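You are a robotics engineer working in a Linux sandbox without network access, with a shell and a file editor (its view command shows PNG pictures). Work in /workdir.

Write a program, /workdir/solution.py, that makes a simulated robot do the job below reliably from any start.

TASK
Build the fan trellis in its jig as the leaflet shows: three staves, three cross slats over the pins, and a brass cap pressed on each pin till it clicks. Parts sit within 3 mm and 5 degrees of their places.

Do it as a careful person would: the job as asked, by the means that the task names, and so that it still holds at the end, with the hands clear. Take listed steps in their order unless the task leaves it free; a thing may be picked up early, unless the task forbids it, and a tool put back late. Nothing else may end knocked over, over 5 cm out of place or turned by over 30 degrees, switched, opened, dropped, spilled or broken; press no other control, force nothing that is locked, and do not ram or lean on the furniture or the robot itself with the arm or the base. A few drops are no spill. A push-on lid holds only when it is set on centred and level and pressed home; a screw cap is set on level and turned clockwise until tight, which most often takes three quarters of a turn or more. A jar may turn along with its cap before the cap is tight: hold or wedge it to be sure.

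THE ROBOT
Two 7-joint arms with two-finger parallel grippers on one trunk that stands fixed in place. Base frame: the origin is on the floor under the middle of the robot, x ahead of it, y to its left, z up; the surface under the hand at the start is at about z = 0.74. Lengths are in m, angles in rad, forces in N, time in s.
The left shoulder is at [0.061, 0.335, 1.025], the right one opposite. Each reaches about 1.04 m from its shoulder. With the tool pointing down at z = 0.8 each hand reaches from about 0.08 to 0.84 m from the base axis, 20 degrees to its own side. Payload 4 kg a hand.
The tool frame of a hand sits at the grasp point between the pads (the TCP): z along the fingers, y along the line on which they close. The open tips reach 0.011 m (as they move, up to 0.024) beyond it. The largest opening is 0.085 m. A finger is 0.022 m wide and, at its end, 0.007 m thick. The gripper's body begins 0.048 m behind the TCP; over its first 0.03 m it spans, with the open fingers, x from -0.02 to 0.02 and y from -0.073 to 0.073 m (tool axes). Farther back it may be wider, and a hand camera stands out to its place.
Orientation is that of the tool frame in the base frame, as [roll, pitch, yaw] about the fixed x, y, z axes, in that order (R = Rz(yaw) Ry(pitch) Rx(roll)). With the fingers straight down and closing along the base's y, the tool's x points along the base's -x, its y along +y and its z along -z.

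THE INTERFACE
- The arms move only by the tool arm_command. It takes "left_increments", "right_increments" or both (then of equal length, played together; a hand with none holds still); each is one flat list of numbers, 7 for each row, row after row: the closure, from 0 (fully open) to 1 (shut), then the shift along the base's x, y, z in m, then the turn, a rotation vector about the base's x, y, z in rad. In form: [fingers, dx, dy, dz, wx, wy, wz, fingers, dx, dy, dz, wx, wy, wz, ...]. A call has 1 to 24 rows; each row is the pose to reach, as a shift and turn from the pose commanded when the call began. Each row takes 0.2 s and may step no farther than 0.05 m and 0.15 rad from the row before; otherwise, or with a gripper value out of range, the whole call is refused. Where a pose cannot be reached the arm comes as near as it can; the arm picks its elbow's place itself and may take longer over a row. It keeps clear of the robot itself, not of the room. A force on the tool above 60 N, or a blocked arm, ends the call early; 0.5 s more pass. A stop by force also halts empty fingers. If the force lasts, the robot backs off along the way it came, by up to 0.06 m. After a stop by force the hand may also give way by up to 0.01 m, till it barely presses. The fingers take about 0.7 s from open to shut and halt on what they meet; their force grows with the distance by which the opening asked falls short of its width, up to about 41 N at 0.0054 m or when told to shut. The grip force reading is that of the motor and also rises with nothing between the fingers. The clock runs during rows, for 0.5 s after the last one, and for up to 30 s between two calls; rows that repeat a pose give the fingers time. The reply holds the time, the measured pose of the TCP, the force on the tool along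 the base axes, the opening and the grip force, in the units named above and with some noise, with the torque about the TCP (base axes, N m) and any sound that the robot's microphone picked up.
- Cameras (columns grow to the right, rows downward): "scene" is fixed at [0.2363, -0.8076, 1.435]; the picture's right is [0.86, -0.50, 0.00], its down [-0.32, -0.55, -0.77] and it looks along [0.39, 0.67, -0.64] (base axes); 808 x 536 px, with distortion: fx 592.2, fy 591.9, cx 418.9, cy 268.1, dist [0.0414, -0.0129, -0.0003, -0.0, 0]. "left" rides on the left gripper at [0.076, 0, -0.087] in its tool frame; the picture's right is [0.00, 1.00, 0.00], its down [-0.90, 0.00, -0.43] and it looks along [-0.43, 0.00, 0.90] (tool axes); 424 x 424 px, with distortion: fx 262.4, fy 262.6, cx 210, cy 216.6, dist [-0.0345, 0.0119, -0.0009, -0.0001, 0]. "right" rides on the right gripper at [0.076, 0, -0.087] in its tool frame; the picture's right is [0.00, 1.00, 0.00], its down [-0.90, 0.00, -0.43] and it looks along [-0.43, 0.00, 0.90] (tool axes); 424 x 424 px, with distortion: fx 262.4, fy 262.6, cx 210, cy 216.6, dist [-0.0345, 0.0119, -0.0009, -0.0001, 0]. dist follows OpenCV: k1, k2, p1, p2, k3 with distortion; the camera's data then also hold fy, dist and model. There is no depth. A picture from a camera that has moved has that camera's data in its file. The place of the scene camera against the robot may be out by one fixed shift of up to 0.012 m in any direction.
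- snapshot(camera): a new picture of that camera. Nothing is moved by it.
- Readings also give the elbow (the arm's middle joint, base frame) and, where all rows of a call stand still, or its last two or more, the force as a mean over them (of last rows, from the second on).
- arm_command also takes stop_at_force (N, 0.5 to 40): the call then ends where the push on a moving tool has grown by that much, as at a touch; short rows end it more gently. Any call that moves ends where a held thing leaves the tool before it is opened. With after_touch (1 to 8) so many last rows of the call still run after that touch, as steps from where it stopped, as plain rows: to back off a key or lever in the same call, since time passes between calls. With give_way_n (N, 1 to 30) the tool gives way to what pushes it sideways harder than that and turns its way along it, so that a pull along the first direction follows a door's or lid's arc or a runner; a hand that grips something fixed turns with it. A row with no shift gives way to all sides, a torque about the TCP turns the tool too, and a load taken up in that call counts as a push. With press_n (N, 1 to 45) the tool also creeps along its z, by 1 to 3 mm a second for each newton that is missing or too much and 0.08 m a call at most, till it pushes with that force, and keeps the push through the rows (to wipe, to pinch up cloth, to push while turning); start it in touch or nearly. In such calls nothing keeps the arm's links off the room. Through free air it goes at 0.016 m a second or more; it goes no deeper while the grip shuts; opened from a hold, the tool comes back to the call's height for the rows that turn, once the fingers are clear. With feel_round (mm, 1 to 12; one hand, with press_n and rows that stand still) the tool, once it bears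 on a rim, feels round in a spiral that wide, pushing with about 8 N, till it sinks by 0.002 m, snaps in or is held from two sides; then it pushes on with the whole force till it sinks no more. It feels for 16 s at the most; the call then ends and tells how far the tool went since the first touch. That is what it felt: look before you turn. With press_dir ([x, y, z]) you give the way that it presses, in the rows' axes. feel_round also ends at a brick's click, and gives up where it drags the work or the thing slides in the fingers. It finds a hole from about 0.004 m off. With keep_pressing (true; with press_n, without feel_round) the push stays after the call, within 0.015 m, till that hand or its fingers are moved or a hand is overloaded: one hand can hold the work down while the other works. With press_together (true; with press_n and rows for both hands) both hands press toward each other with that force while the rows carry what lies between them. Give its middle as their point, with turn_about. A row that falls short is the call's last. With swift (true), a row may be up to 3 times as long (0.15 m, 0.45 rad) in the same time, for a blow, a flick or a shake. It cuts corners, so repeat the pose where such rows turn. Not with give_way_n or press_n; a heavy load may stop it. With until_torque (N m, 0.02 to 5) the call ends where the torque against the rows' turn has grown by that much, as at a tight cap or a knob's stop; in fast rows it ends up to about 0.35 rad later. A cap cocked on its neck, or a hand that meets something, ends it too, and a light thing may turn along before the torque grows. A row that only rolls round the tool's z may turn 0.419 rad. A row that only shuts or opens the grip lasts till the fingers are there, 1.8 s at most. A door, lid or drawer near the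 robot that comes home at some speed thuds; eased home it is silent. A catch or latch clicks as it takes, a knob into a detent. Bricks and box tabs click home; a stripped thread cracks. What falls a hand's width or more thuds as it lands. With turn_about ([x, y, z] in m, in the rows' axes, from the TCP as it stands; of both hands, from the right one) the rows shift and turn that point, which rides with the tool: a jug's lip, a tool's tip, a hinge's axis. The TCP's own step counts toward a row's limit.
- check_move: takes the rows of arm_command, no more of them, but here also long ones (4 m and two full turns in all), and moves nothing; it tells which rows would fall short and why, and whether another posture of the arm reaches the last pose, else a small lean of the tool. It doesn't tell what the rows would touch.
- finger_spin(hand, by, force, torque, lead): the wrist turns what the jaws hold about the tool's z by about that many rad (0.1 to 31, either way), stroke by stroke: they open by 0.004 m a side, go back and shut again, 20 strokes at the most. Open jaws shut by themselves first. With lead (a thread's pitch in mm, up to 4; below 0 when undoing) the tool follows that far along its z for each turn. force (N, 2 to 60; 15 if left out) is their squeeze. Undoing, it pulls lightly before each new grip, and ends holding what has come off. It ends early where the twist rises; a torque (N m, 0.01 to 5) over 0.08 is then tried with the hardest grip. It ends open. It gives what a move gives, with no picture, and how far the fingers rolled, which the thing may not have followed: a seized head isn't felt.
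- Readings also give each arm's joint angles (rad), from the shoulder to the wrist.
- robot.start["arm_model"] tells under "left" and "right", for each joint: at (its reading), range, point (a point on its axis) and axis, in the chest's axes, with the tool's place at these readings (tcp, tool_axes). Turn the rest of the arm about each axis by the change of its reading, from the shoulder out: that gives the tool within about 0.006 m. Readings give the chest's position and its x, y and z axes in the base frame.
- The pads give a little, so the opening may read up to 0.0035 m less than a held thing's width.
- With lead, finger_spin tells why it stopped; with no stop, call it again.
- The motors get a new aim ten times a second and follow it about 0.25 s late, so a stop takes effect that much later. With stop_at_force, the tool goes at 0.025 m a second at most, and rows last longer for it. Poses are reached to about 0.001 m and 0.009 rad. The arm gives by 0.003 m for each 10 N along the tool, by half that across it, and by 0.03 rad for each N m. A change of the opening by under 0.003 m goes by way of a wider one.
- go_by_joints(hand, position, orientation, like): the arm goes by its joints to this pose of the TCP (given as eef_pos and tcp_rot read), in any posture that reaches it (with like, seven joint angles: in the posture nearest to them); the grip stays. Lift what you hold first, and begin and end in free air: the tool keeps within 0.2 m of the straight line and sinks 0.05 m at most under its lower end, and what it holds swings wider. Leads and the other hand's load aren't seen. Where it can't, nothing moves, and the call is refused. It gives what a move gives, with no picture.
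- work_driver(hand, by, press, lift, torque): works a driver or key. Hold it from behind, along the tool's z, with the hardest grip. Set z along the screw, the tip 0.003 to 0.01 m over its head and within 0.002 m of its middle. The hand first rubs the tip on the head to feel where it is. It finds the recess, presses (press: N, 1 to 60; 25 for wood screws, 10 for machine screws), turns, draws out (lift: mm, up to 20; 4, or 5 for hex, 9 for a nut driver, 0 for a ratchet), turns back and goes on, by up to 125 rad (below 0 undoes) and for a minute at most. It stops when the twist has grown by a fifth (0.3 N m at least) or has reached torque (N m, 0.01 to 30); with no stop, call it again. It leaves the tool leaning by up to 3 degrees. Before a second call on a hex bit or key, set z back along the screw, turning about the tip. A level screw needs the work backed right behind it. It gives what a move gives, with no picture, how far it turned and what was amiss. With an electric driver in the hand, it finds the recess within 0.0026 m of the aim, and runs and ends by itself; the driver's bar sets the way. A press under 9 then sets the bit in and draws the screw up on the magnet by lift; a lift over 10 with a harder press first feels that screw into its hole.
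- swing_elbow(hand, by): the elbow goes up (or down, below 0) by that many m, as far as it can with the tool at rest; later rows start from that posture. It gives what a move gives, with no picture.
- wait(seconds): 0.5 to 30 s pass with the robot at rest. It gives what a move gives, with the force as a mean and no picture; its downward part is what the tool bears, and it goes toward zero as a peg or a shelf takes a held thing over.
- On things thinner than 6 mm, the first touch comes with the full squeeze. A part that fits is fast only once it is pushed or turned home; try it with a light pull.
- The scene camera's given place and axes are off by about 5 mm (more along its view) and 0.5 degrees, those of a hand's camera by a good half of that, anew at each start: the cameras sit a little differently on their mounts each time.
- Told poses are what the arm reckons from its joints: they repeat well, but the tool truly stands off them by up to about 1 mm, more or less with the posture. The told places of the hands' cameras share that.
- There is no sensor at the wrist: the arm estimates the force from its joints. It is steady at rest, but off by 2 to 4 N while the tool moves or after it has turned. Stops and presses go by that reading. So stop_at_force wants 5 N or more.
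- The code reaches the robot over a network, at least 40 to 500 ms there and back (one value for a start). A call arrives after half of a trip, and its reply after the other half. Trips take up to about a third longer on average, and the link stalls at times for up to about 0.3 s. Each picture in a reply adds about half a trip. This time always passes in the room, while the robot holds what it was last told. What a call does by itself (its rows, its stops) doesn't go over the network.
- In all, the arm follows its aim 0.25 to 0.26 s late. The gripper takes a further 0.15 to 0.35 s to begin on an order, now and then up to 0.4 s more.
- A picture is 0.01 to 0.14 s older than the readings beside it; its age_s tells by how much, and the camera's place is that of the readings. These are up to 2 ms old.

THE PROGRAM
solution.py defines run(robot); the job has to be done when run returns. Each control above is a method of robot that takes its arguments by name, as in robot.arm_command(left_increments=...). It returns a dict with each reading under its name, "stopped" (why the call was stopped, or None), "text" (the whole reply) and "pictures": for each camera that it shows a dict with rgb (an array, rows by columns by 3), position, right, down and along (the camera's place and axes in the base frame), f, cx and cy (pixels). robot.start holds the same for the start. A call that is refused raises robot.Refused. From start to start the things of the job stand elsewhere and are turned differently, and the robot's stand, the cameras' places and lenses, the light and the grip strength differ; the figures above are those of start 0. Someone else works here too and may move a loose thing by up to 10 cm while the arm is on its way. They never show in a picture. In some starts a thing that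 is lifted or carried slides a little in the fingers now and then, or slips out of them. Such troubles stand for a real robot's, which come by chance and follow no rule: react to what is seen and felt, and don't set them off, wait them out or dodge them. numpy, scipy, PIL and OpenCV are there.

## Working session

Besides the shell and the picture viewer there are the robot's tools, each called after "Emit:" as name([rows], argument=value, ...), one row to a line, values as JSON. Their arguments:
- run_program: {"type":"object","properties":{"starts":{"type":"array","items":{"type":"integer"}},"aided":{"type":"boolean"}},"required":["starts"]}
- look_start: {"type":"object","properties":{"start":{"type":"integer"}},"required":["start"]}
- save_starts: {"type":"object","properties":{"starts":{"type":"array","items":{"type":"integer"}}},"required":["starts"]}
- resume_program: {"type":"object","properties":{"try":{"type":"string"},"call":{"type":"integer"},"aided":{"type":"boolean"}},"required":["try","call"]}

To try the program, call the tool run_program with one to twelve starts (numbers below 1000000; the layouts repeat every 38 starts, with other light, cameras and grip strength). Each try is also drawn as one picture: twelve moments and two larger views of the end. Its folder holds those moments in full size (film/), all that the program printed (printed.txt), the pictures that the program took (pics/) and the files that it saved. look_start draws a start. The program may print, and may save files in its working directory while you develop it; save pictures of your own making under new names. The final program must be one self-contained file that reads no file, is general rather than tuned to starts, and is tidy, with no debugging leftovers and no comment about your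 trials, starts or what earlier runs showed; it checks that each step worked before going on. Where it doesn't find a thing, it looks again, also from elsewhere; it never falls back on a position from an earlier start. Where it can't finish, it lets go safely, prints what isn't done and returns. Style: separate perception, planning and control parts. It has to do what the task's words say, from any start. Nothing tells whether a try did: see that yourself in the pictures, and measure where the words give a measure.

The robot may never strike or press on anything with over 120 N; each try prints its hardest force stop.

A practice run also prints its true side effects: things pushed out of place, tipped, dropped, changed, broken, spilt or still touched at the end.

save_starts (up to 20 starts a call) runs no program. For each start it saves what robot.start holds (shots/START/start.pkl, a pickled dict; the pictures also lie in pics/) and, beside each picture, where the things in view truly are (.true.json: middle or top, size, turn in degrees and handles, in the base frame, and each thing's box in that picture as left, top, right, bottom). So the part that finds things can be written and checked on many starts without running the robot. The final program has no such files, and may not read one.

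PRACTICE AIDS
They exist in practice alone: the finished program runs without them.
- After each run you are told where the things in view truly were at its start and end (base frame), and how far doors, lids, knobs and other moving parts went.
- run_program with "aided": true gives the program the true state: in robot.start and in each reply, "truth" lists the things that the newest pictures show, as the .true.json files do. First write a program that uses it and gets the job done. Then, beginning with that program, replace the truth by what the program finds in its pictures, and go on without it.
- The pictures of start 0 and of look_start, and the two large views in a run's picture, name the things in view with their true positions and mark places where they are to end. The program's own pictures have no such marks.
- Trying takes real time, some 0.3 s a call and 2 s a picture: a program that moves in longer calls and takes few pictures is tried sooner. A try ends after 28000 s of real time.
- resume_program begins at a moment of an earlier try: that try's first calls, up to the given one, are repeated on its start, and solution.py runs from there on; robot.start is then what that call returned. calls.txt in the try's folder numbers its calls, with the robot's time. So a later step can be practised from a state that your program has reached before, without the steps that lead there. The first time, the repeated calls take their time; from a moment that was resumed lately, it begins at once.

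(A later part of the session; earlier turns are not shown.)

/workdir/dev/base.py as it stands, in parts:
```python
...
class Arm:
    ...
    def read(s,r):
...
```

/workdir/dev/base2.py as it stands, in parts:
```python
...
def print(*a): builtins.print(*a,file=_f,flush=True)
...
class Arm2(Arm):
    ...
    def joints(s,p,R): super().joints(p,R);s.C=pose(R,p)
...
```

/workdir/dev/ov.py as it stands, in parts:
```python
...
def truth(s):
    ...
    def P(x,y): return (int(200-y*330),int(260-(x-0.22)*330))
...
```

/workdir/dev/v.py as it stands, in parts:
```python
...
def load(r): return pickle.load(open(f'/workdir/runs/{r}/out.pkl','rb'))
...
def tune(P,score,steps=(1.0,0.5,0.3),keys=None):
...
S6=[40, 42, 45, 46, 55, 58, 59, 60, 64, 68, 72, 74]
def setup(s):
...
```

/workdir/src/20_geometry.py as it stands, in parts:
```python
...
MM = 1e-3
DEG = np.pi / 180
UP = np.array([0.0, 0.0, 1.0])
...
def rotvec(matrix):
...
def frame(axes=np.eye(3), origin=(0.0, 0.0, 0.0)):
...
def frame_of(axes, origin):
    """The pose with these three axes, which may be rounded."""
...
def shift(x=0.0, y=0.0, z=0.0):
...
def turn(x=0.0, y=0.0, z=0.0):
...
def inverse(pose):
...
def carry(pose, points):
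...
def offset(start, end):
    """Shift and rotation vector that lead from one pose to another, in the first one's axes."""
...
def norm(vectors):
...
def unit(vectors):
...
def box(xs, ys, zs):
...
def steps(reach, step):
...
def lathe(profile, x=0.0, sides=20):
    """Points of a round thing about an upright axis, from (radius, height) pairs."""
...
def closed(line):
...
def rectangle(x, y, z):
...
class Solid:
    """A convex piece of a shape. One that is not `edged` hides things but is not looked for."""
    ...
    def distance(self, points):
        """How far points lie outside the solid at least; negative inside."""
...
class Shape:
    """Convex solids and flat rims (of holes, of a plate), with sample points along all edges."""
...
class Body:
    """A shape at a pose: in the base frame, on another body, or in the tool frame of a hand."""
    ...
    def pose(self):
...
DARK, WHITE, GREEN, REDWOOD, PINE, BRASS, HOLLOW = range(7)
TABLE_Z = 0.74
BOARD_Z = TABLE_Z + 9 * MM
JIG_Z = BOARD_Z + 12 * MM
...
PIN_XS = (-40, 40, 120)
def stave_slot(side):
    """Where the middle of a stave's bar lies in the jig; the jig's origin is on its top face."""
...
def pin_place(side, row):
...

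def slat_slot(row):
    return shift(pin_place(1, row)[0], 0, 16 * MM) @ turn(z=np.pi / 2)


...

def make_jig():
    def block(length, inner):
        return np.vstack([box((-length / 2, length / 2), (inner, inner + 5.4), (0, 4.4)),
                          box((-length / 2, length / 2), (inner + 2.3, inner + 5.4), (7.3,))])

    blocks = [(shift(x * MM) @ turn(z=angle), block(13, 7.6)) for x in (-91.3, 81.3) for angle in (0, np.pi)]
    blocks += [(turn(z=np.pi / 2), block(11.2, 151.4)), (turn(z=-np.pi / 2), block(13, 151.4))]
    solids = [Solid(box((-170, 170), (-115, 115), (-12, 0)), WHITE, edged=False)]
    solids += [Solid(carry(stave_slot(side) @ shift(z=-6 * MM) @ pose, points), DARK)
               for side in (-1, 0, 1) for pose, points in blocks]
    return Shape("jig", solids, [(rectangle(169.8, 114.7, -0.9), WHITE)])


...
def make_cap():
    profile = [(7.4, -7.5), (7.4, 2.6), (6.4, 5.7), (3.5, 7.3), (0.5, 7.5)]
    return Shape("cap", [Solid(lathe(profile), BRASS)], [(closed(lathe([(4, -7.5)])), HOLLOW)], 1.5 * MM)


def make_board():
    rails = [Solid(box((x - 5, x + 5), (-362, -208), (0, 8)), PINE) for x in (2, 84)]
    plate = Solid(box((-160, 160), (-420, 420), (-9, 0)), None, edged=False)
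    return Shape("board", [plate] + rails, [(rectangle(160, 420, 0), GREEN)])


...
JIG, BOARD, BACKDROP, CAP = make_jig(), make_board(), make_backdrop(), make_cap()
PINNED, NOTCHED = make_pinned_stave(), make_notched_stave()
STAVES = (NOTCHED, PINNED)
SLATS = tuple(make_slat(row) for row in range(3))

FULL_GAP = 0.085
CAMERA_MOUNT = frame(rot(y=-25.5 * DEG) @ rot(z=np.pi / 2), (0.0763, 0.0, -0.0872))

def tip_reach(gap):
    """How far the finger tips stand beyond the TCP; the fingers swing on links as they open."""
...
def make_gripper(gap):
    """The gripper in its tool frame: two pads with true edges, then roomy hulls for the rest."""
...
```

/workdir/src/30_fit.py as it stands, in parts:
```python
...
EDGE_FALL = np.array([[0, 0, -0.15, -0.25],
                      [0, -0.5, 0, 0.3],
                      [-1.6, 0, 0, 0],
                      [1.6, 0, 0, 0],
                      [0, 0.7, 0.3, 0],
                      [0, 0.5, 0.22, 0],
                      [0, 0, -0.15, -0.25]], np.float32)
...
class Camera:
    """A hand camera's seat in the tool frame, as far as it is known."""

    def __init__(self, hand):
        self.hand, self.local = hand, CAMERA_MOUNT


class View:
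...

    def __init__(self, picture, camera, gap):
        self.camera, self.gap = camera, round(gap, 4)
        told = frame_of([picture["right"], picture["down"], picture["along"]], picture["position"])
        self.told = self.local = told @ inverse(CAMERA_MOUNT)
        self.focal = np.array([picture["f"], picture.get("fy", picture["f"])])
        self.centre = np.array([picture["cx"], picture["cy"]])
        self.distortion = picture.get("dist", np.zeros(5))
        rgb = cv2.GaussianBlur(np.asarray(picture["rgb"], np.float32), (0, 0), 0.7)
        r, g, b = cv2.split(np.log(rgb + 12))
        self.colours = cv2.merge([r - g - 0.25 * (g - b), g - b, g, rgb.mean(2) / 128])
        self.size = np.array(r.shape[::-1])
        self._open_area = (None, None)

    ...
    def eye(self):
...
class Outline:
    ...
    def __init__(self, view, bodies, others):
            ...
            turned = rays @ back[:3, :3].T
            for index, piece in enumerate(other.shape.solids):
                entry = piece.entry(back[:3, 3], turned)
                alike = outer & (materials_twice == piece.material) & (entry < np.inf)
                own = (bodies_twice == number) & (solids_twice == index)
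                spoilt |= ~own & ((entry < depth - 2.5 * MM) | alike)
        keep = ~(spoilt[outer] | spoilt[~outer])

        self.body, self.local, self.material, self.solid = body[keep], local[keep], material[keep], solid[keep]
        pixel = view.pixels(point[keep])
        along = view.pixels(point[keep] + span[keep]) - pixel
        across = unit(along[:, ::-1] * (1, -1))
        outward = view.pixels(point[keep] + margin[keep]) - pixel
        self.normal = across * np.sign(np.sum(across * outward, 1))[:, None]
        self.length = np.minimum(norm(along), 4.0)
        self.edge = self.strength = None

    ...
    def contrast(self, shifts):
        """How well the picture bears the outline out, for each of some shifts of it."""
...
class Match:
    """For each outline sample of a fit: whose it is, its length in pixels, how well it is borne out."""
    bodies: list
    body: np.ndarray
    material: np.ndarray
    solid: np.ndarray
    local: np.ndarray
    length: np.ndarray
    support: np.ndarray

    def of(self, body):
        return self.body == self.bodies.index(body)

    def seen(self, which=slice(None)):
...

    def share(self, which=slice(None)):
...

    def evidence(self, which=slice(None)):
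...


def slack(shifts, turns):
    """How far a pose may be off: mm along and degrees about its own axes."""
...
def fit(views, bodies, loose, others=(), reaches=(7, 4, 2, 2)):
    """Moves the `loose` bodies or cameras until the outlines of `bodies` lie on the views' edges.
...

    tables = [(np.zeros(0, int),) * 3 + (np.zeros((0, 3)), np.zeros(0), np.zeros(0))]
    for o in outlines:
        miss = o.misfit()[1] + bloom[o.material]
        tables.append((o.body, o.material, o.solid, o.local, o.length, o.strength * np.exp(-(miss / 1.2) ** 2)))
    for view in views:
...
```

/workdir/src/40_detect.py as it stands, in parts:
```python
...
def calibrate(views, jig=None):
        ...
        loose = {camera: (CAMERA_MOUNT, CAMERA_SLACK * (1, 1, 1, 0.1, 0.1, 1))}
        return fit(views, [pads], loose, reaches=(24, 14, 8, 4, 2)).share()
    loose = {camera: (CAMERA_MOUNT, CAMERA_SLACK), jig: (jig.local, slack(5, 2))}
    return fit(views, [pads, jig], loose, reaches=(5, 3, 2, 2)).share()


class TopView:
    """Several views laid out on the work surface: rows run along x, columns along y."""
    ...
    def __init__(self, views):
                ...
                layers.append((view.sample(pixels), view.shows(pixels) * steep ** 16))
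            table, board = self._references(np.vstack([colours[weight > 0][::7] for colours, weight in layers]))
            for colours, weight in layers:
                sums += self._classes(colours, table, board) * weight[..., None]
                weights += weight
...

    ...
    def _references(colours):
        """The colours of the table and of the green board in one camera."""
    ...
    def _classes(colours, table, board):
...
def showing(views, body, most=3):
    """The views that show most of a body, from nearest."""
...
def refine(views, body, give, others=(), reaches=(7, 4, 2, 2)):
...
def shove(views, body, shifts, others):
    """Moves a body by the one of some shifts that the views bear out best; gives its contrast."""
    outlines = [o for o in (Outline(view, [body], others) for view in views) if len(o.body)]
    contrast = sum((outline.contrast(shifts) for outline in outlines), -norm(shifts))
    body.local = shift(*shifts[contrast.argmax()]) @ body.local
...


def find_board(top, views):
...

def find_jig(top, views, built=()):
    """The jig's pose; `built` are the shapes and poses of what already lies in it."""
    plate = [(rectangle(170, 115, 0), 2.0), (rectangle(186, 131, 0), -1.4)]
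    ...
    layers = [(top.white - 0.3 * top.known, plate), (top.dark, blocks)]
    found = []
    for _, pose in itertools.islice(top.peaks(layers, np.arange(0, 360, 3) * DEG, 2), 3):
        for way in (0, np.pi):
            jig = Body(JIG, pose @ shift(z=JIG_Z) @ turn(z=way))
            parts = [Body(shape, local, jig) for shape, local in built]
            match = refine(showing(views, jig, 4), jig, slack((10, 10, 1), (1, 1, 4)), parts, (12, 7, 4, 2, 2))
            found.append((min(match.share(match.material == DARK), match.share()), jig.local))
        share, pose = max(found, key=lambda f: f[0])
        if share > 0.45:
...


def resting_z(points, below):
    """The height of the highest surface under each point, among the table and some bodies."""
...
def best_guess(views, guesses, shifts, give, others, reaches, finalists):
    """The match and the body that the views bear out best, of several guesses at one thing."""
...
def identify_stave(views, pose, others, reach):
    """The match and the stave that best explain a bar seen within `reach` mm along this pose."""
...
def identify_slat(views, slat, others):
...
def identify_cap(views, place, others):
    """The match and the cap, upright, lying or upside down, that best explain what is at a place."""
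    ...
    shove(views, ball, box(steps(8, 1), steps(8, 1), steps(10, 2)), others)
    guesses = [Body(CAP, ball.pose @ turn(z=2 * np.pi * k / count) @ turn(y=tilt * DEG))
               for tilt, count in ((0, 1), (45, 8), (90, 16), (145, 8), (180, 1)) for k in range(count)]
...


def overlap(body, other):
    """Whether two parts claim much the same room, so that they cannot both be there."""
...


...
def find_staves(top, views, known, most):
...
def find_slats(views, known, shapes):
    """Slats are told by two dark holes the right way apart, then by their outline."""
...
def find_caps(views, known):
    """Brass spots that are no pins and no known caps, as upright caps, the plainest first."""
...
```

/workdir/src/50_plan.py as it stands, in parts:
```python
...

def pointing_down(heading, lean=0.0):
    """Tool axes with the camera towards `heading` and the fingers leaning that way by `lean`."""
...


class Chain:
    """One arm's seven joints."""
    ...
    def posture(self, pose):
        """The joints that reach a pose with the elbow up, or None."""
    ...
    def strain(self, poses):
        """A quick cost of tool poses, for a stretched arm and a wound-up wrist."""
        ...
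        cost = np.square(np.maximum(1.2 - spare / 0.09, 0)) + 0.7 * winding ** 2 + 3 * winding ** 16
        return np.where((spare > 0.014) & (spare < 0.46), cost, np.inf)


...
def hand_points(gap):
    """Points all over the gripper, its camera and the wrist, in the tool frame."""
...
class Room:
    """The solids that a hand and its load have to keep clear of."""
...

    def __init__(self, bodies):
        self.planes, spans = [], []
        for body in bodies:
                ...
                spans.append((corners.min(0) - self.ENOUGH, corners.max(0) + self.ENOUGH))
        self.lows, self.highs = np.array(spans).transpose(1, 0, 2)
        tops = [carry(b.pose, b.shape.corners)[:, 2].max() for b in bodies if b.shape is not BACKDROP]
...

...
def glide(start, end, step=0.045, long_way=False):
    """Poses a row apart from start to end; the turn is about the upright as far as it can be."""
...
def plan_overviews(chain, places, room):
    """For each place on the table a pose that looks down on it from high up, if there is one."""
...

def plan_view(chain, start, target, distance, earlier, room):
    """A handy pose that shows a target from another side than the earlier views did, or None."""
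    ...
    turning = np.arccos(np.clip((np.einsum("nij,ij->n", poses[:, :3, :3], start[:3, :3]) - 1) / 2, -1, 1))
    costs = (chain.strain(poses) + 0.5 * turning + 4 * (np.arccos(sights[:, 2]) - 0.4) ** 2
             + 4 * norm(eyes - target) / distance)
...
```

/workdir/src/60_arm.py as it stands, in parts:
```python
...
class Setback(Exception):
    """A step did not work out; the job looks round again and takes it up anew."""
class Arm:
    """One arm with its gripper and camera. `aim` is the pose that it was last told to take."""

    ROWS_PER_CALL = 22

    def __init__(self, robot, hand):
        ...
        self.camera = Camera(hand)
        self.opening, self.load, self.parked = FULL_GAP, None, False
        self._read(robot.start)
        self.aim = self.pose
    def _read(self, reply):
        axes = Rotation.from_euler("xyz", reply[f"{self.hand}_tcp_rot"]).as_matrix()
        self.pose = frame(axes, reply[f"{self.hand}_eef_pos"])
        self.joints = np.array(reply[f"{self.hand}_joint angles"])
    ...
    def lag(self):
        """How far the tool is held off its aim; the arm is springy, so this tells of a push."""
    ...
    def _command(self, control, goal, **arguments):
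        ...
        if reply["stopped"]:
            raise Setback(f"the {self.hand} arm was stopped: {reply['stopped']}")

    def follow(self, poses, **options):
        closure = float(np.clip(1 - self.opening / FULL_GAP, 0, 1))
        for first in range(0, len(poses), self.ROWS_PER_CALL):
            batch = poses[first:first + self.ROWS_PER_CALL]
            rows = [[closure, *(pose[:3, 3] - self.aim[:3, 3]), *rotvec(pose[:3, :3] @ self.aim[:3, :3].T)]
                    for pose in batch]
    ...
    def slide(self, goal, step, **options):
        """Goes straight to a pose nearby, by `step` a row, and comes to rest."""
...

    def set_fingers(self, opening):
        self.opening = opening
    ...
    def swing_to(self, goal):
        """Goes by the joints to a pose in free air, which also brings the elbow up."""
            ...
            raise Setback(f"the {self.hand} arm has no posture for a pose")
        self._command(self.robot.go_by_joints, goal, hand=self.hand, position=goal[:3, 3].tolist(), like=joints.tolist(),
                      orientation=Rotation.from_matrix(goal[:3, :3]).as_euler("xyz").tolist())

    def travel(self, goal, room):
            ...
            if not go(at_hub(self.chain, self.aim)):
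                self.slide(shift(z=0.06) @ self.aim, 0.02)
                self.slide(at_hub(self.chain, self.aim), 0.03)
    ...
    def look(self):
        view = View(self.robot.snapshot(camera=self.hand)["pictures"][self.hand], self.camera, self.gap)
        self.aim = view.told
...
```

View /workdir/dev/a.png

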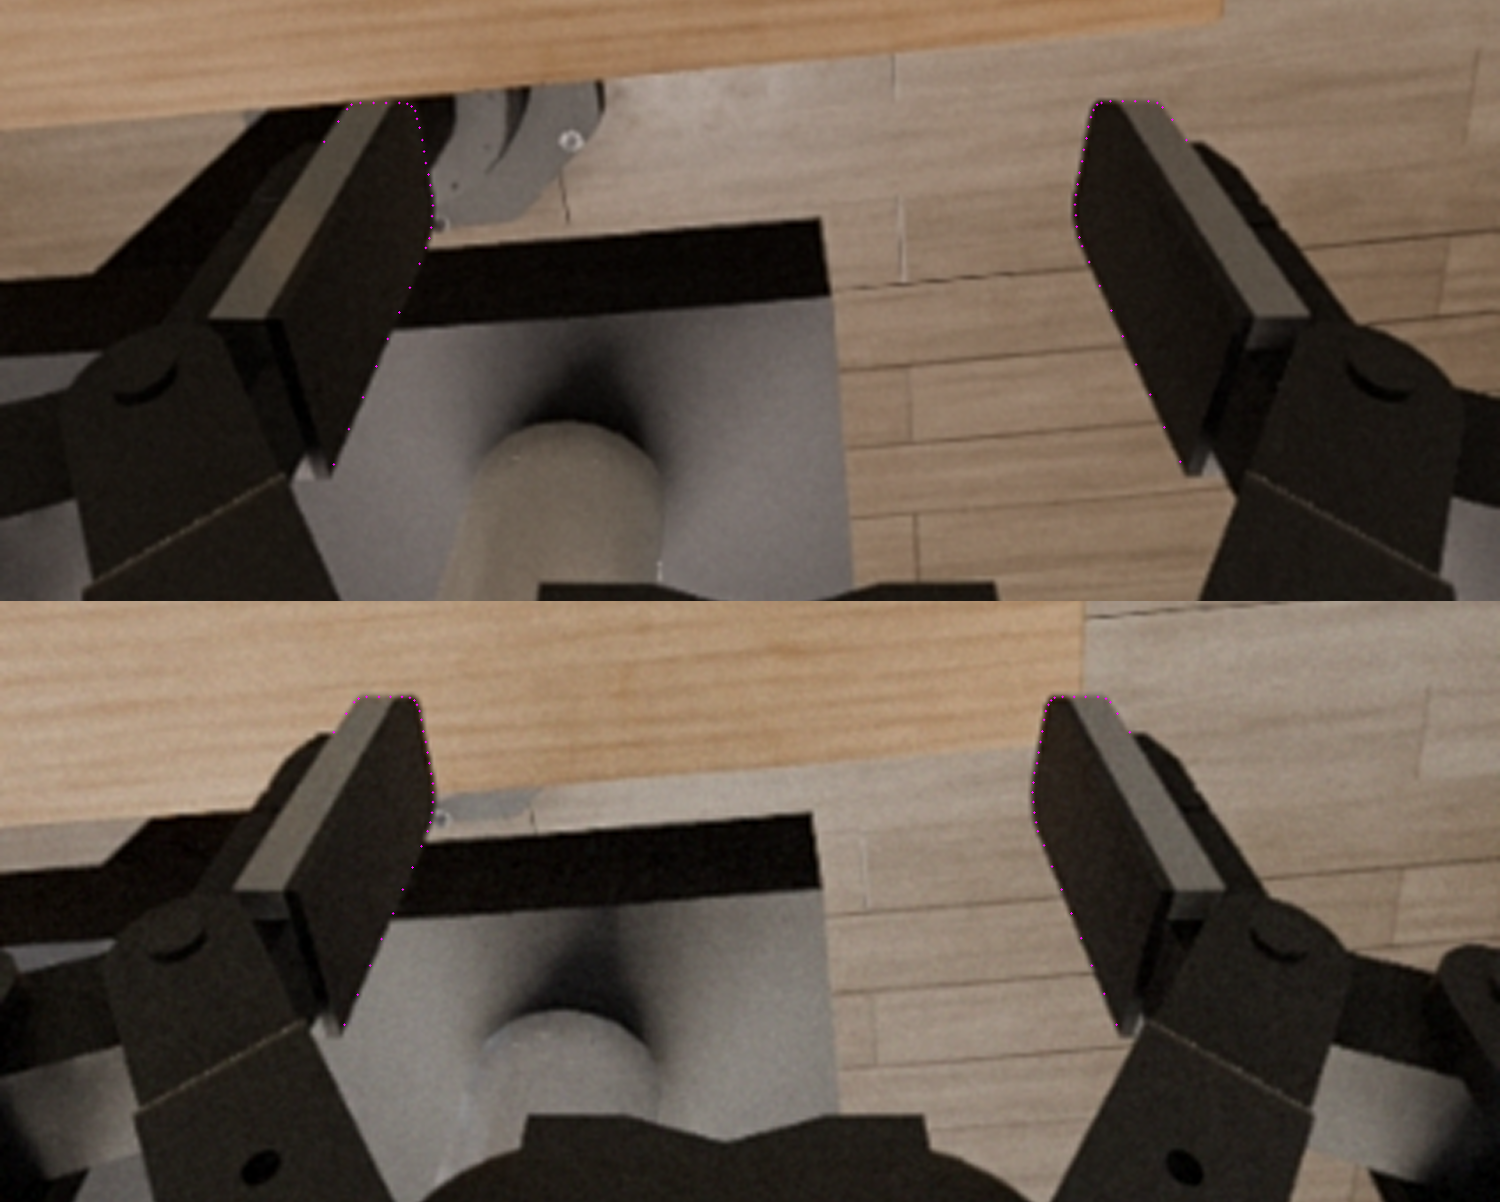

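```bash
cd /workdir; python3 - <<'E'
p='/workdir/src/20_geometry.py';s=open(p).read()
s=s.replace("(inner, inner + 5.4), (0, 4.4)","(inner, inner + 5.4), (-0.6, 3.7)").replace("(7.3,))])\n\n    blocks","(6.6,))])\n\n    blocks").replace("114.7, -0.9)","114.7, -1.5)")
open(p,'w').write(s)
E
cat > dev/t9.py <<'E'
exec(open('/workdir/dev/v.py').read())
D=[];B=[]
for s in S6:
    L,R,T,b,j=setup(s)
    sl=Body(SLATS[0],shift(*[t for t in T if 'short' in t['name']][0]['centre']));m,s2=identify_slat(R[-2:],sl,[b]);bias=s2.place-sl.place
    SL=[Body(SLATS[i],shift(0,-.055*i)@s2.pose) for i in range(3)]
    B.append((R[-2:]+R[1:3],shift(z=bias[2])@b.local,SL))
    if sys.argv[1]=='rail':print(s,bias*1e3,round(m.share(),2));continue
    for i,t in enumerate([t for t in sorted(T,key=lambda t:-t['tilt']) if 'cap' in t['name']][:3]):
        W=R[7+2*i:9+2*i];c=np.array(t['centre'])+(0,0,.0005)+bias
        G=[Body(CAP,shift(*c)@turn(z=a*DEG)@turn(y=t['tilt']*DEG)) for a in (range(0,360,15) if 10<t['tilt']<170 else [0])]
        m,cap=best_guess(W,G,box(steps(2,.5),steps(2,.5),(0,)),slack(1,(3,3,.01)),[b,j],(3,2,2),4)
        if t['tilt'] or i==0:D.append((W,cap.local,c[2],t['tilt']))
if sys.argv[1]=='rail':
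    def score(P):
        rails=[Solid(box((x-P['w'],x+P['w']),(P['y0'],P['y1']),(0,8)),PINE) for x in (P['x0'],P['x1'])]
        sh=Shape('board',[BOARD.solids[0]]+rails,[(rectangle(P['X'],P['Y'],0),GREEN)])
        return sum(refine(W,Body(sh,l),slack((3,3,.3),(.1,.1,.5)),SL,(3,2)).evidence() for W,l,SL in B[:8])
    tune(dict(w=5,y0=-362,y1=-208,x0=2,x1=84,X=160,Y=420),score,(1.5,.7))
else:
    def score(P,show=False):
        sh=Shape('cap',[Solid(lathe([(P['r0'],-7.5),(P['r0'],P['z1']),(P['r2'],P['z2']),(3.5,P['z3']),(.5,7.5)]),BRASS)],[(closed(lathe([(P['h'],-7.5)])),HOLLOW)],1.5*MM)
        tot=0
        for W,l,z,tilt in D:
            l=l.copy();l[2,3]=z;c=Body(sh,l);m=refine(W,c,slack(np.where(np.abs(l[2,:3])>.7,.3,2),(3,3,.01) if 10<tilt<170 else .1),[],(2,2));tot+=m.share()*(2 if tilt else 1)
        return tot
    tune(dict(r0=7.4,z1=2.6,r2=6.4,z2=5.7,z3=7.3,h=4),score,(.6,.3))
E
python3 dev/t9.py rail > /tmp/o & python3 dev/t9.py cap; wait; cat /tmp/o
```

```text
0.6 16.52068254040596 {'r0': 7.44, 'z1': 2.5, 'r2': 6.15, 'z2': 5.69, 'z3': 7.0, 'h': 4.01}
0.3 16.51600823452752 {'r0': 7.36, 'z1': 2.39, 'r2': 6.03, 'z2': 5.61, 'z3': 6.92, 'h': 4.18}
40 [ 0.02 -0.04 -0.06] 0.91
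42 [-0.07  1.18 -0.21] 0.94
45 [-0.22 -0.18 -0.3 ] 0.9
46 [-0.69  0.3   0.17] 0.92
55 [-0.58  0.08 -0.22] 0.92
58 [-0.15  0.79  1.04] 0.9
59 [ 2.99 -0.34  2.08] 0.9
60 [-0.14  0.68  0.8 ] 0.93
64 [ 0.86  0.09 -0.17] 0.92
68 [ 0.14 -0.23  0.25] 0.92
72 [-0.15  0.13 -0.43] 0.94
74 [ 0.02  0.14 -0.02] 0.93
1.5 8245.189061364803 {'w': 6.64, 'y0': -364.22, 'y1': -205.39, 'x0': -0.68, 'x1': 84.87, 'X': 159.43, 'Y': 419.16}
0.7 10069.252709517144 {'w': 5.11, 'y0': -364.53, 'y1': -205.13, 'x0': -0.29, 'x1': 85.05, 'X': 159.41, 'Y': 419.2}
```

```bash
cd /workdir; python3 - <<'E'
p='/workdir/src/20_geometry.py';s=open(p).read()
s=s.replace("(-362, -208), (0, 8)), PINE) for x in (2, 84)","(-365, -205), (0, 8)), PINE) for x in (0, 85.3)").replace("[(rectangle(160, 420, 0), GREEN)]","[(rectangle(159.5, 419.3, 0), GREEN)]")
s=s.replace("[(7.4, -7.5), (7.4, 2.6), (6.4, 5.7), (3.5, 7.3), (0.5, 7.5)]","[(7.4, -7.5), (7.4, 2.5), (6.1, 5.6), (3.5, 7), (0.5, 7.5)]")
open(p,'w').write(s)
E
cat > dev/t9.py <<'E'
exec(open('/workdir/dev/v.py').read())
D=[]
for s in S6:
    L,R,T,b,j=setup(s)
    sl=Body(SLATS[0],shift(*[t for t in T if 'short' in t['name']][0]['centre']));m,s2=identify_slat(R[-2:],sl,[b]);bias=s2.place-sl.place
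    for i,t in enumerate([t for t in sorted(T,key=lambda t:-t['tilt']) if 'cap' in t['name']][:3]):
        D.append((R[7+2*i:9+2*i],np.array(t['centre'])+(0,0,.0005)+bias,t['tilt']))
for w in eval(sys.argv[1]):
    EDGE_FALL[BRASS]=w;M=[];E=[];S=[]
    for W,c,tilt in D:
        G=[Body(CAP,shift(*c)@turn(z=2*np.pi*k/n)@turn(y=a*DEG)) for a,n in ((0,1),(90,16),(145,8),(180,1)) for k in range(n)]
        G=sorted(G,key=lambda g:-shove(W,g,box(*[steps(3,1)]*3),[]))
        ok=lambda g:abs(np.arccos(np.clip(g.pose[2,2],-1,1))/DEG-tilt)<30
        f=lambda gs:max(((refine(W,g,slack(3,(4,4,.01)),[],(3,2,2)),g) for g in gs),key=lambda p:p[0].evidence())
        (m,g),(m2,_)=f([g for g in G if ok(g)][:2]),f([g for g in G if not ok(g)][:3])
        M.append(m.evidence()-m2.evidence());E.append((g.place-c)*1e3);S.append(m.share())
    print(w,np.sort(M)[:8].round(),np.median(M).round(),np.mean(E,0),np.std(E,0),np.sort(S)[[0,1,18]],flush=True)
E
python3 dev/t9.py "[(0,.5,.22,0),(0,.25,.11,0),(0,.25,.05,0),(0,.25,0,0),(0,.2,-.04,0)]" > /tmp/o & python3 dev/t9.py "[(0,.4,.1,0),(0,.25,0,.1),(0,.25,-.1,.25),(.2,.25,.05,0),(0,.15,.05,0)]"; wait; cat /tmp/o
```

```text
(0, 0.4, 0.1, 0) [-6. 10. 11. 13. 15. 15. 16. 17.] 24.0 [0.22 0.04 1.35] [0.56 0.36 0.91] [0.58 0.6  0.74]
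(0, 0.25, 0, 0.1) [-5. 11. 14. 16. 16. 17. 17. 18.] 28.0 [0.36 0.02 1.02] [0.54 0.47 0.93] [0.51 0.55 0.73]
(0, 0.25, -0.1, 0.25) [-8.  5. 12. 13. 15. 16. 18. 18.] 28.0 [ 0.52 -0.01  0.6 ] [0.52 0.52 0.89] [0.49 0.56 0.74]
(0.2, 0.25, 0.05, 0) [-3.  9. 14. 16. 17. 17. 17. 17.] 25.0 [0.27 0.11 1.22] [0.52 0.5  1.07] [0.46 0.51 0.71]
(0, 0.15, 0.05, 0) [-4.  9. 11. 13. 13. 14. 15. 16.] 23.0 [0.36 0.07 1.13] [0.49 0.49 0.96] [0.41 0.41 0.54]
(0, 0.5, 0.22, 0) [-5. 12. 13. 15. 16. 17. 18. 20.] 30.0 [0.24 0.03 1.35] [0.54 0.36 0.85] [0.6  0.63 0.81]
(0, 0.25, 0.11, 0) [-2. 14. 15. 17. 17. 18. 18. 18.] 27.0 [0.32 0.04 1.23] [0.52 0.47 0.97] [0.53 0.56 0.73]
(0, 0.25, 0.05, 0) [-4. 10. 15. 15. 15. 16. 16. 18.] 26.0 [0.29 0.1  1.12] [0.52 0.5  1.  ] [0.52 0.53 0.7 ]
(0, 0.25, 0, 0) [-5.  8. 10. 13. 14. 14. 15. 16.] 22.0 [0.29 0.09 1.11] [0.52 0.49 1.09] [0.48 0.54 0.66]
(0, 0.2, -0.04, 0) [-5.  1.  6. 11. 12. 12. 13. 14.] 19.0 [0.34 0.01 0.92] [0.49 0.48 1.19] [0.44 0.44 0.61]
```

```bash
cd /workdir; python3 - <<'E'
p='/workdir/src/20_geometry.py';s=open(p).read()
s=s.replace('''FULL_GAP = 0.085
''','''
@dataclass(frozen=True)
class Slot:
    """A place in the trellis: side -1, 0 or 1 of the fan, row 0, 1 or 2 from the staves' tips."""
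    shape: Shape
    side: int = 0
    row: int = 0

    @property
    def local(self):
        if self.shape in STAVES:
            return stave_slot(self.side)
        if self.shape is CAP:
            return shift(*pin_place(self.side, self.row), 27.5 * MM)
        return shift(pin_place(1, self.row)[0], 0, 16 * MM) @ turn(z=np.pi / 2)

    def __str__(self):
        where = f" of the {SLATS[self.row].name}" if self.shape is CAP else ""
        return ("", "left ", "right ")[self.side] + self.shape.name + where


LEAFLET = ([Slot(NOTCHED)],
           [Slot(PINNED, side) for side in (1, -1)],
           [Slot(SLATS[row], 0, row) for row in range(3)],
           [Slot(CAP, side, row) for side in (1, -1) for row in range(3)])

FULL_GAP = 0.085
''')
a=s.index('def slat_slot');b=s.index('def make_jig');s=s[:a]+s[b:]
open(p,'w').write(s)

p='/workdir/src/30_fit.py';s=open(p).read()
s=s.replace('''    """A hand camera's seat in the tool frame, as far as it is known."""

    def __init__(self, hand):
        self.hand, self.local = hand, CAMERA_MOUNT
''','''    """A hand camera: its seat in the tool frame, and how the table and the board look in it."""

    def __init__(self, hand):
        self.hand, self.local, self.references = hand, CAMERA_MOUNT, None
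''')
s=s.replace('''    def __init__(self, picture, camera, gap):''','''    def __init__(self, picture, camera, gap, sag=0.0):''')
s=s.replace('''        self.told = self.local = told @ inverse(CAMERA_MOUNT)''','''        self.told = self.local = shift(z=-sag) @ told @ inverse(CAMERA_MOUNT)''')
s=s.replace("[0, 0.5, 0.22, 0]","[0, 0.4, 0.18, 0]")
s=s.replace('''    bodies: list
    body: np.ndarray
    material: np.ndarray
    solid: np.ndarray
''','''    bodies: list
    body: np.ndarray
    material: np.ndarray
    newest: np.ndarray
''')
s=s.replace('''    tables = [(np.zeros(0, int),) * 3 + (np.zeros((0, 3)), np.zeros(0), np.zeros(0))]''','''    tables = [(np.zeros(0, int), np.zeros(0, int), np.zeros(0, bool), np.zeros((0, 3)), np.zeros(0), np.zeros(0))]''')
s=s.replace('''        tables.append((o.body, o.material, o.solid, o.local, o.length, o.strength * np.exp(-(miss / 1.2) ** 2)))''','''        support = o.strength * np.exp(-(miss / 1.2) ** 2)
        tables.append((o.body, o.material, np.full(len(miss), o.view is views[-1]), o.local, o.length, support))''')
s=s.replace("self.body, self.local, self.material, self.solid = body[keep], local[keep], material[keep], solid[keep]","self.body, self.local, self.material = body[keep], local[keep], material[keep]")
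open(p,'w').write(s)

p='/workdir/src/40_detect.py';s=open(p).read()
s=s.replace('''            table, board = self._references(np.vstack([colours[weight > 0][::7] for colours, weight in layers]))
''','''            if camera.references is None:
                camera.references = self._references(np.vstack([c[weight > 0][::7] for c, weight in layers]))
''').replace("self._classes(colours, table, board) *","self._classes(colours, *camera.references) *")
s=s.replace('''        return fit(views, [pads], loose, reaches=(24, 14, 8, 4, 2)).share()''','''        return fit(views, [pads], loose, reaches=(24, 14, 8, 4, 2))''').replace('''reaches=(5, 3, 2, 2)).share()


class TopView''','''reaches=(5, 3, 2, 2))


class TopView''')
s=s.replace('''    contrast = sum((outline.contrast(shifts) for outline in outlines), -norm(shifts))''','''    contrast = sum((o.contrast(shifts @ o.view.local[:3, :3].T if body.hand else shifts) for o in outlines), -norm(shifts))''')
a=s.index('    guesses = [Body(CAP, ball.pose');b=s.index('def overlap')
s=s[:a]+'''    found = []
    for tilt, count in ((0, 1), (90, 16), (150, 8), (180, 1)):
        guesses = [Body(CAP, ball.pose @ turn(z=2 * np.pi * k / count) @ turn(y=tilt * DEG)) for k in range(count)]
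        found.append(best_guess(views, guesses, box(*[steps(3, 1)] * 3), slack(3, (4, 4, 0.01)), others, (3, 2, 2), 3))
    return max(found, key=lambda pair: pair[0].evidence())


'''+s[b:]
s+='''class Bench:
    """What is known to lie on the table: board, jig, the parts built in by slot, the loose parts."""

    def __init__(self):
        self.board = self.jig = None
        self.built, self.loose = {}, []

    def bodies(self, but=None):
        return [body for body in (self.board, self.jig, *self.built.values(), *self.loose) if body and body is not but]

    def find_fixtures(self, top, views, load=None):
        """Finds the board and the jig; tells whether both are known now."""
        self.board = self.board or find_board(top, views)
        pose = find_jig(top, views, self.built.values(), [load] if load else [])
        if pose is not None:
            self.jig = self.jig or Body(JIG, pose)
            self.jig.local = pose
        return self.board is not None and pose is not None

    def find_parts(self, top, views):
        self.loose = []
        refine(views, self.board, slack((10, 10, 0.01), (0.001, 0.001, 1)), self.bodies())
        for slot, part in list(self.built.items()):
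            if part.shape is not CAP and not self.bears_out(showing(views, part), part):
                del self.built[slot]
        shapes = [slot.shape for slot in self.built]
        self.loose += find_slats(views, self.bodies(), [shape for shape in SLATS if shape not in shapes])
        missing = 3 - sum(shape in STAVES for shape in shapes)
        self.loose += find_staves(top, views, self.bodies(), missing) if missing else []
        self.loose += find_caps(views, self.bodies())

    def bears_out(self, views, part):
        copy = Body(part.shape, part.pose)
        return refine(views, copy, slack(1, 0.3), self.bodies(part), (3, 2)).share() > 0.3

    def identify(self, views, part):
        """Finds out from close views just how a loose part lies; tells whether it is there."""
        others = self.bodies(part)
        if part.shape is CAP:
            match, found = identify_cap(views, part.place, others)
        elif part.shape in STAVES:
            match, found = identify_stave(views, part.pose, others, 20)
        else:
            match, found = identify_slat(views, part, others)
        return self._accept(part, found, match)

    def confirm(self, views, part):
        """Whether the newest view still shows a part where it was; its pose gains by that view."""
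        found = Body(part.shape, part.pose)
        return self._accept(part, found, refine(views, found, slack(3, 1.5), self.bodies(part), (4, 2, 2)))

    def _accept(self, part, found, match):
        trace("accept", found.shape.name, match.share(), match.share(match.newest), match.seen(match.newest), found)
        if min(match.share(), match.share(match.newest) + 0.1) < 0.45:
            return False
        part.shape, part.local = found.shape, found.pose
        hover = part.place[2] - 7.5 * MM - resting_z(part.place[None], self.bodies(part))[0]
        if part.shape is CAP and abs(hover) < 3.5 * MM:
            part.local = shift(z=-hover) @ part.local
        return True

    def track(self, views, load=None):
        """Fits the jig and what lies in it to close views; tells whether the newest bears that out."""
        jig, before = self.jig, self.jig.local
        others = self.bodies() + ([load] if load else [])
        parts = [part for part in self.built.values() if part.shape is not CAP]
        loose = {part: (part.local, slack((0.7, 0.4, 0.7), (0.5, 0.1, 0.15))) for part in parts}
        shove(views[-1:], jig, box(steps(9, 1), steps(9, 1), (0,)), others)
        match = fit(views, [jig] + parts, {jig: (jig.local, slack((3, 3, 1.5), 1)), **loose}, others)
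        trace("track", match.share(), match.share(match.newest), match.share(match.newest & match.of(jig)), jig)
        if match.share(match.newest & match.of(jig)) > 0.55:
            return True
        jig.local = before
        for part, (local, _) in loose.items():
            part.local = local
        return False

    def track_load(self, views, load):
        """Fits how a part sits in the fingers; tells whether the views bear that out."""
        expected = load.local
        shove(views, load, box(steps(15, 0.5), (0,), steps(6, 1)), self.bodies())
        give = slack((2, 0.4, 1), (0.3, 0.5 if load.shape is CAP else 2, 0.3))
        match = fit(views, [load], {load: (expected, give)}, self.bodies())
        trace("load", match.share(), match.seen(), offset(expected, load.local) / slack(1, 1), Body(load.shape, views[-1].told @ load.local))
        return match.share() > 0.35

    def seat(self, slot):
        """The pose that a part is to take, suited to how the staves have come to lie."""
        def pin(side):
            return carry(self.built[Slot(PINNED, side)].local, (PIN_XS[slot.row] * MM, 0, 20 * MM))[:2]

        local = slot.local
        if slot.shape is CAP:
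            local[:2, 3] = pin(slot.side)
        elif slot.shape in SLATS:
            x, y = (pin(1) + pin(-1)) / 2
            notch = local[0, 3] + self.built[Slot(NOTCHED)].local[0, 3] - stave_slot(0)[0, 3]
            local[:2, 3] = np.clip(notch, x - 1.2 * MM, x + 1.2 * MM), y
        return self.jig.pose @ local

    def sits_in(self, part, slot):
        miss = inverse(self.seat(slot)) @ part.pose
        trace("sits", miss[:3, 3] / MM, rotvec(miss[:3, :3]) / DEG) if norm(miss[:3, 3]) < 0.03 else 0
        if slot.shape is CAP:
            return norm(miss[:2, 3]) < 3 * MM and abs(miss[2, 3]) < 7 * MM and miss[2, 2] > 0.9
        ends = np.outer((-1, 1), (part.shape.corners[:, 0].max(), 0, 0))
        either_way = np.sign(miss[0, 0]) if slot.shape in SLATS else 1
        upright = abs(miss[2, 2]) if slot.shape in SLATS else miss[2, 2]
        return upright > np.cos(6 * DEG) and np.abs(carry(miss, ends * either_way) - ends).max() < 2.7 * MM

    def build_in(self, part, slot):
        self.loose.remove(part)
        self.built[slot] = Body(part.shape, inverse(self.jig.pose) @ part.pose, self.jig)


'''
s=s.replace('''def find_jig(top, views, built=()):
    """The jig's pose; `built` are the shapes and poses of what already lies in it."""''','''def find_jig(top, views, built=(), others=()):
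    """The jig's pose, or None; `built` is what already lies in it."""''').replace("parts = [Body(shape, local, jig) for shape, local in built]","parts = [Body(part.shape, part.local, jig) for part in built] + list(others)")
open(p,'w').write(s)

p='/workdir/src/50_plan.py';s=open(p).read()
s=s.replace('''    def __init__(self, bodies):
        self.planes, spans = [], []''','''    def __init__(self, bench, but=None):
        bodies = bench.bodies(but) + ([Body(BACKDROP, bench.board.pose)] if bench.board else [])
        self.planes, spans = [], []''').replace("np.array(spans).transpose(1, 0, 2)","np.reshape(spans, (-1, 2, 3)).transpose(1, 0, 2)")
s=s.replace('''        return np.where((spare > 0.014) & (spare < 0.46), cost, np.inf)
''','''        own_side = np.minimum(wrist[..., 1] * self.side, poses[..., 1, 3] * self.side) > 0.21 - PARKING_Y
        return np.where((spare > 0.014) & (spare < 0.46) & own_side, cost, np.inf)
''')
s=s.replace('''def pointing_down(''','''PARKING_Y = 0.57


def pointing_down(''')
s=s.replace("def plan_view(chain, start, target, distance, earlier, room):","def plan_view(chain, start, target, distance, slant, earlier, room):").replace("sights[:, 2]) - 0.4) ** 2","sights[:, 2]) - slant) ** 2")
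s+='''def turned(pose, count):
    """The pose at even turns about its own z."""
    return np.array([pose @ turn(z=2 * np.pi * k / count) for k in range(count)])


class Lie:
    """How a part lies: frames to grip it in (z up, y across the jaws) and its pose in them.

    `tip` turns such a frame so that the part, once let go, settles a side nearer to upright.
    """

    def __init__(self, part):
        pose = part.pose
        if part.shape is CAP:
            angle = np.arccos(np.clip(pose[2, 2], -1, 1))
            on_end = abs(pose[2, 2]) > np.cos(18 * DEG)
            angle = np.pi * round(angle / np.pi) if on_end else angle
            self.frames = turned(shift(*part.place) @ turn(z=0 if on_end else np.arctan2(pose[1, 2], pose[0, 2])),
                                 24 if on_end else 1)
            self.local, self.tip = turn(y=angle), turn(y=-min(angle, 80 * DEG))
        else:
            across = unit(np.cross(UP, pose[:3, 0]))
            level = frame_of([pose[:3, 0], across, np.cross(pose[:3, 0], across)], part.place)
            quarters = round(offset(level, pose)[3] / (np.pi / 2))
            angle = np.pi / 2 * (quarters % 2 if part.shape in SLATS else quarters)
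            self.frames = turned(level, 1)
            self.local, self.tip = turn(x=angle), turn(x=-65 * DEG * np.sign(angle))
        self.shape, self.upright = part.shape, angle == 0


@dataclass
class Grasp:
    """The tool's pose in a frame of a Lie, the part's width there, and the opening to come with."""
    cost: float
    tool: np.ndarray
    width: float
    opening: float


def grasps_of(lie):
    section = np.vstack([carry(lie.local, solid.points) for solid in lie.shape.solids
                         if solid.points[:, 0].min() < 0 < solid.points[:, 0].max()])
    low, high = section.min(0), section.max(0)
    width = high[1] - low[1]
    pad = make_gripper(round(width, 3)).solids[0].points
    if lie.shape is CAP:
        alongs, lowest = {0: 0, 4: 2, -4: 2}, 2.5 if lie.upright else 1.2
    else:
        alongs, lowest = {x: abs(x) / 30 for x in (0, 21, -21, 35, -35)}, 1.5
    grasps = []
    for heading, lean in itertools.product((0, np.pi), (0, 9, -9, 18, -18, 26, -26, 34, -34)):
        tool = frame(pointing_down(heading, lean * DEG))
        depth = carry(tool, pad)[:, 2].min() - low[2]
        for along, higher, (play, play_cost) in itertools.product(alongs, (0, 3), ((14, 0), (7, 1.5))):
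            pose = shift(along * MM, (low[1] + high[1]) / 2) @ tool
            pose = pose @ shift(z=(depth - (lowest + higher) * MM) / np.cos(lean * DEG))
            cost = (lean / (20 if lie.upright else 30)) ** 2 + alongs[along] + higher + play_cost
            grasps.append(Grasp(cost, pose, width, round(width + play * MM, 3)))
    return grasps


@dataclass
class Transfer:
    """An arm grips a part in the frame `start` and brings that frame to `end`."""
    arm: object
    grasp: Grasp
    start: np.ndarray
    end: np.ndarray


def cheapest(chain, frames, costs, grasp, room, bound=np.inf):
    """The least cost under `bound` of a grasp in one of some frames, and that frame or None."""
    tools = frames @ grasp.tool
    costs = costs + chain.strain(tools)
    points = np.vstack([hand_points(grasp.opening), hand_points(round(grasp.width, 3))])
    best = None
    for index in np.argsort(costs)[:60]:
        if costs[index] >= bound:
            break
        clearance = room.clearance(carry(tools[index], points))
        cost = costs[index] + 8 * max(0, 1 - clearance / (6 * MM)) ** 2
        if clearance > 0.3 * MM and cost < bound and all(
                chain.posture(shift(z=lift) @ tools[index]) is not None for lift in (0, 0.07)):
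            bound, best = cost, frames[index]
    return bound, best


def plan_transfer(arms, lie, ends, room):
    """The cheapest transfer, or None; `ends` gives the frames and costs to end in for a grasp."""
    options = [(grasp.cost + arm.chain.strain(lie.frames @ grasp.tool).min(), arm, grasp)
               for grasp in grasps_of(lie) for arm in arms]
    bound, best = np.inf, None
    for least, arm, grasp in sorted(options, key=lambda option: option[0]):
        if least >= bound:
            break
        taking, start = cheapest(arm.chain, lie.frames, grasp.cost, grasp, room, bound)
        if start is not None:
            frames, costs = ends(grasp)
            bound, end = cheapest(arm.chain, frames, costs + taking, grasp, room, bound)
            best = best if end is None else Transfer(arm, grasp, start, end)
    trace("plan", bound, best and (best.arm.hand, best.grasp.cost, np.arccos(-best.grasp.tool[2, 2]) / DEG, best.grasp.opening))
    return best


def seatings(seat, shape):
    """The poses that are as good as the seat itself, by the part's symmetry."""
    return turned(seat, 24 if shape is CAP else 2 if shape in SLATS else 1)


def free_spots(bench, shape, but=None):
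    """Frames on bare, flat places of the board and the table near it: places by headings."""
    cell, first = 4 * MM, bench.board.place[:2] - (0.36, 0.52)
    grid = np.dstack([*(np.indices((130, 260)) * cell + first[:, None, None]), np.zeros((130, 260))])
    heights = np.pad(resting_z(grid.reshape(-1, 3), bench.bodies(but)).reshape(130, 260)[1:-1, 1:-1], 1)
    headings = turned(np.eye(4), 12)
    footprint = box(steps(shape.corners[:, 0].max() / MM + 20, 7), steps(28, 7), (0,))
    places = grid[::6, ::6].reshape(-1, 3)
    frames = np.tile(headings, (len(places), 1, 1, 1))
    frames[..., :3, 3] = places[:, None]
    free = np.zeros(frames.shape[:2], bool)
    for k, heading in enumerate(headings):
        index = ((places[:, None] + carry(heading, footprint))[..., :2] - first) / cell
        index = np.clip(index.round().astype(int), 0, np.array(heights.shape) - 1)
        under = heights[index[..., 0], index[..., 1]]
        frames[:, k, 2, 3] = under.max(1)
        free[:, k] = (np.ptp(under, axis=1) < 1 * MM) & (np.abs(under.max(1) - TABLE_Z) < 12 * MM)
    return frames, free


def settings_down(lie, tip, spots, costs):
    """The `ends` for setting a part down, turned by `tip`, as low as the hand lets it come."""
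    bottom = carry(tip @ lie.local, lie.shape.corners)[:, 2].min()

    def ends(grasp):
        fall = max(0, bottom + 1.2 * MM - carry(tip @ grasp.tool, hand_points(grasp.opening))[:, 2].min())
        return spots @ shift(z=fall - bottom) @ tip, costs + fall / (2 * MM)

    return ends


def plan_regrasp(arms, bench, part, slot, shunned):
    """A transfer to a free spot that leaves a part righted, or handier for its slot; or None."""
    room, lie = Room(bench, part), Lie(part)
    spots, free = free_spots(bench, part.shape, part)
    seats, righted = seatings(bench.seat(slot), part.shape), Lie(Body(part.shape, np.eye(4)))
    onward = np.full(free.shape, np.inf)
    for arm, grasp in itertools.product(arms, grasps_of(righted)[::4]):
        cost, _ = cheapest(arm.chain, seats, grasp.cost, grasp, room, onward.min() + 3)
        if _ is not None:
            onward = np.minimum(onward, cost + arm.chain.strain(spots @ grasp.tool))
    if part.shape is CAP:
        onward[:] = onward.min(1, keepdims=True)
    usable = free & np.isfinite(onward)
    if not usable.any():
        return None
    spots, costs = spots[usable], onward[usable] + shunned(spots[usable][:, :3, 3])
    costs += 3 * norm(spots[:, :3, 3] - part.place)
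    for tip in [np.eye(4)] if lie.upright else [lie.tip, np.eye(4)]:
        transfer = plan_transfer(arms, lie, settings_down(lie, tip, spots, costs - costs.min()), room)
        if transfer:
            return transfer
    return None


'''
open(p,'w').write(s)

p='/workdir/src/60_arm.py';s=open(p).read()
s=s.replace('''    """One arm with its gripper and camera. `aim` is the pose that it was last told to take."""''','''    """One arm with its gripper and camera.

    `aim` is the pose that it was last told to take; `sag` is how far it stands below its readings.
    """''')
s=s.replace('''        self.opening, self.load, self.parked = FULL_GAP, None, False
''','''        self.opening, self.sag, self.parked = FULL_GAP, 0.0, False
        self.load = self.grasp = self.lie = None
''')
s=s.replace('''self.pose = frame(axes, reply''','''self.pose = shift(z=-self.sag) @ frame(axes, reply''')
s=s.replace('''        self._command(self.robot.go_by_joints, goal, hand=self.hand, position=goal[:3, 3].tolist(), like=joints.tolist(),
''','''        self._command(self.robot.go_by_joints, goal, hand=self.hand, like=joints.tolist(),
                      position=(goal[:3, 3] + self.sag * UP).tolist(),
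''')
s=s.replace("self.camera, self.gap)","self.camera, self.gap, self.sag)")
s=s.replace('''            raise Setback(f"the {self.hand} arm was stopped: {reply['stopped']}")
''','''            raise Setback(f"the {self.hand} arm was stopped: {reply['stopped']}")
        if self.load and not self.holds():
            raise Setback(f"the {self.load.shape.name} is no longer in the fingers")

    def holds(self):
        return self.gap > self.grasp.width / 2
''')
s=s.replace('''    def set_fingers(''','''    def rise(self, height):
        self.slide(shift(z=height) @ self.aim, 10 * MM)

    def set_fingers(''').replace("self.slide(shift(z=0.06) @ self.aim, 0.02)","self.rise(0.06)")
open(p,'w').write(s)
E
cat > src/70_job.py <<'E'
class Job:
    """The steps of the leaflet. Each is checked, and is taken up anew after a setback."""

    TRIES = 7
    HOVER = 37 * MM

    def __init__(self, robot):
        self.arms = [Arm(robot, hand) for hand in ("left", "right")]
        self.bench = Bench()
        self.surveys, self.calibrated, self.fresh = 0, [], False
        self.troubles, self.focus = [], None

    def run(self):
        """Builds as much as it can, in the leaflet's order; gives the slots that stay empty."""
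        tries = {slot: 0 for step in LEAFLET for slot in step}
        while True:
            step = next((step for step in LEAFLET if any(slot not in self.bench.built for slot in step)), [])
            slot = next((slot for slot in step if slot not in self.bench.built and tries[slot] < self.TRIES), None)
            if slot is None:
                break
            try:
                if self.fresh:
                    self.fill(slot)
                else:
                    self.clear_hands()
                    self.survey()
            except Setback as setback:
                print(f"{slot}: {setback}")
                tries[slot] += 1
                self.troubles += [] if self.focus is None else [self.focus]
                self.fresh, self.focus = False, None
        return [slot for slot in tries if slot not in self.bench.built]

    def shunned(self, places):
        """A cost for places near which something went wrong before."""
        return sum((norm(places[..., :2] - place[:2]) < 0.02 for place in self.troubles), np.zeros(places.shape[:-1]))

    # ---- moving about and looking ----

    def parking(self, arm):
        return frame(pointing_down(0), (0.4, PARKING_Y * arm.chain.side, TABLE_Z + 0.18))

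    def park(self, arm):
        if not arm.parked:
            arm.travel(self.parking(arm), Room(self.bench))
            if abs(arm.joints[Chain.SWIVEL]) > 0.4:
                arm.swing_to(self.parking(arm))
            arm.parked = True

    def travel(self, arm, goal, opening=None):
        """Takes an arm to a pose, with the other one out of the way."""
        for other in self.arms:
            if other is not arm:
                self.park(other)
        arm.opening = arm.opening if opening is None else opening
        arm.travel(goal, Room(self.bench))

    def overview(self, arm, places):
        views = []
        for pose in plan_overviews(arm.chain, places, Room(self.bench)):
            self.travel(arm, pose, None if arm.load else FULL_GAP)
            views.append(arm.look())
        return views

    def look_at(self, arm, target, distance, count, slant=0.35):
        views, room = [], Room(self.bench)
        for _ in range(count):
            pose = plan_view(arm.chain, arm.aim, target, distance, 0.35 if views else slant, views, room)
            if pose is None:
                raise Setback("there is no way to look at it closely")
            self.travel(arm, pose, FULL_GAP)
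            views.append(arm.look())
        return views

    def survey(self):
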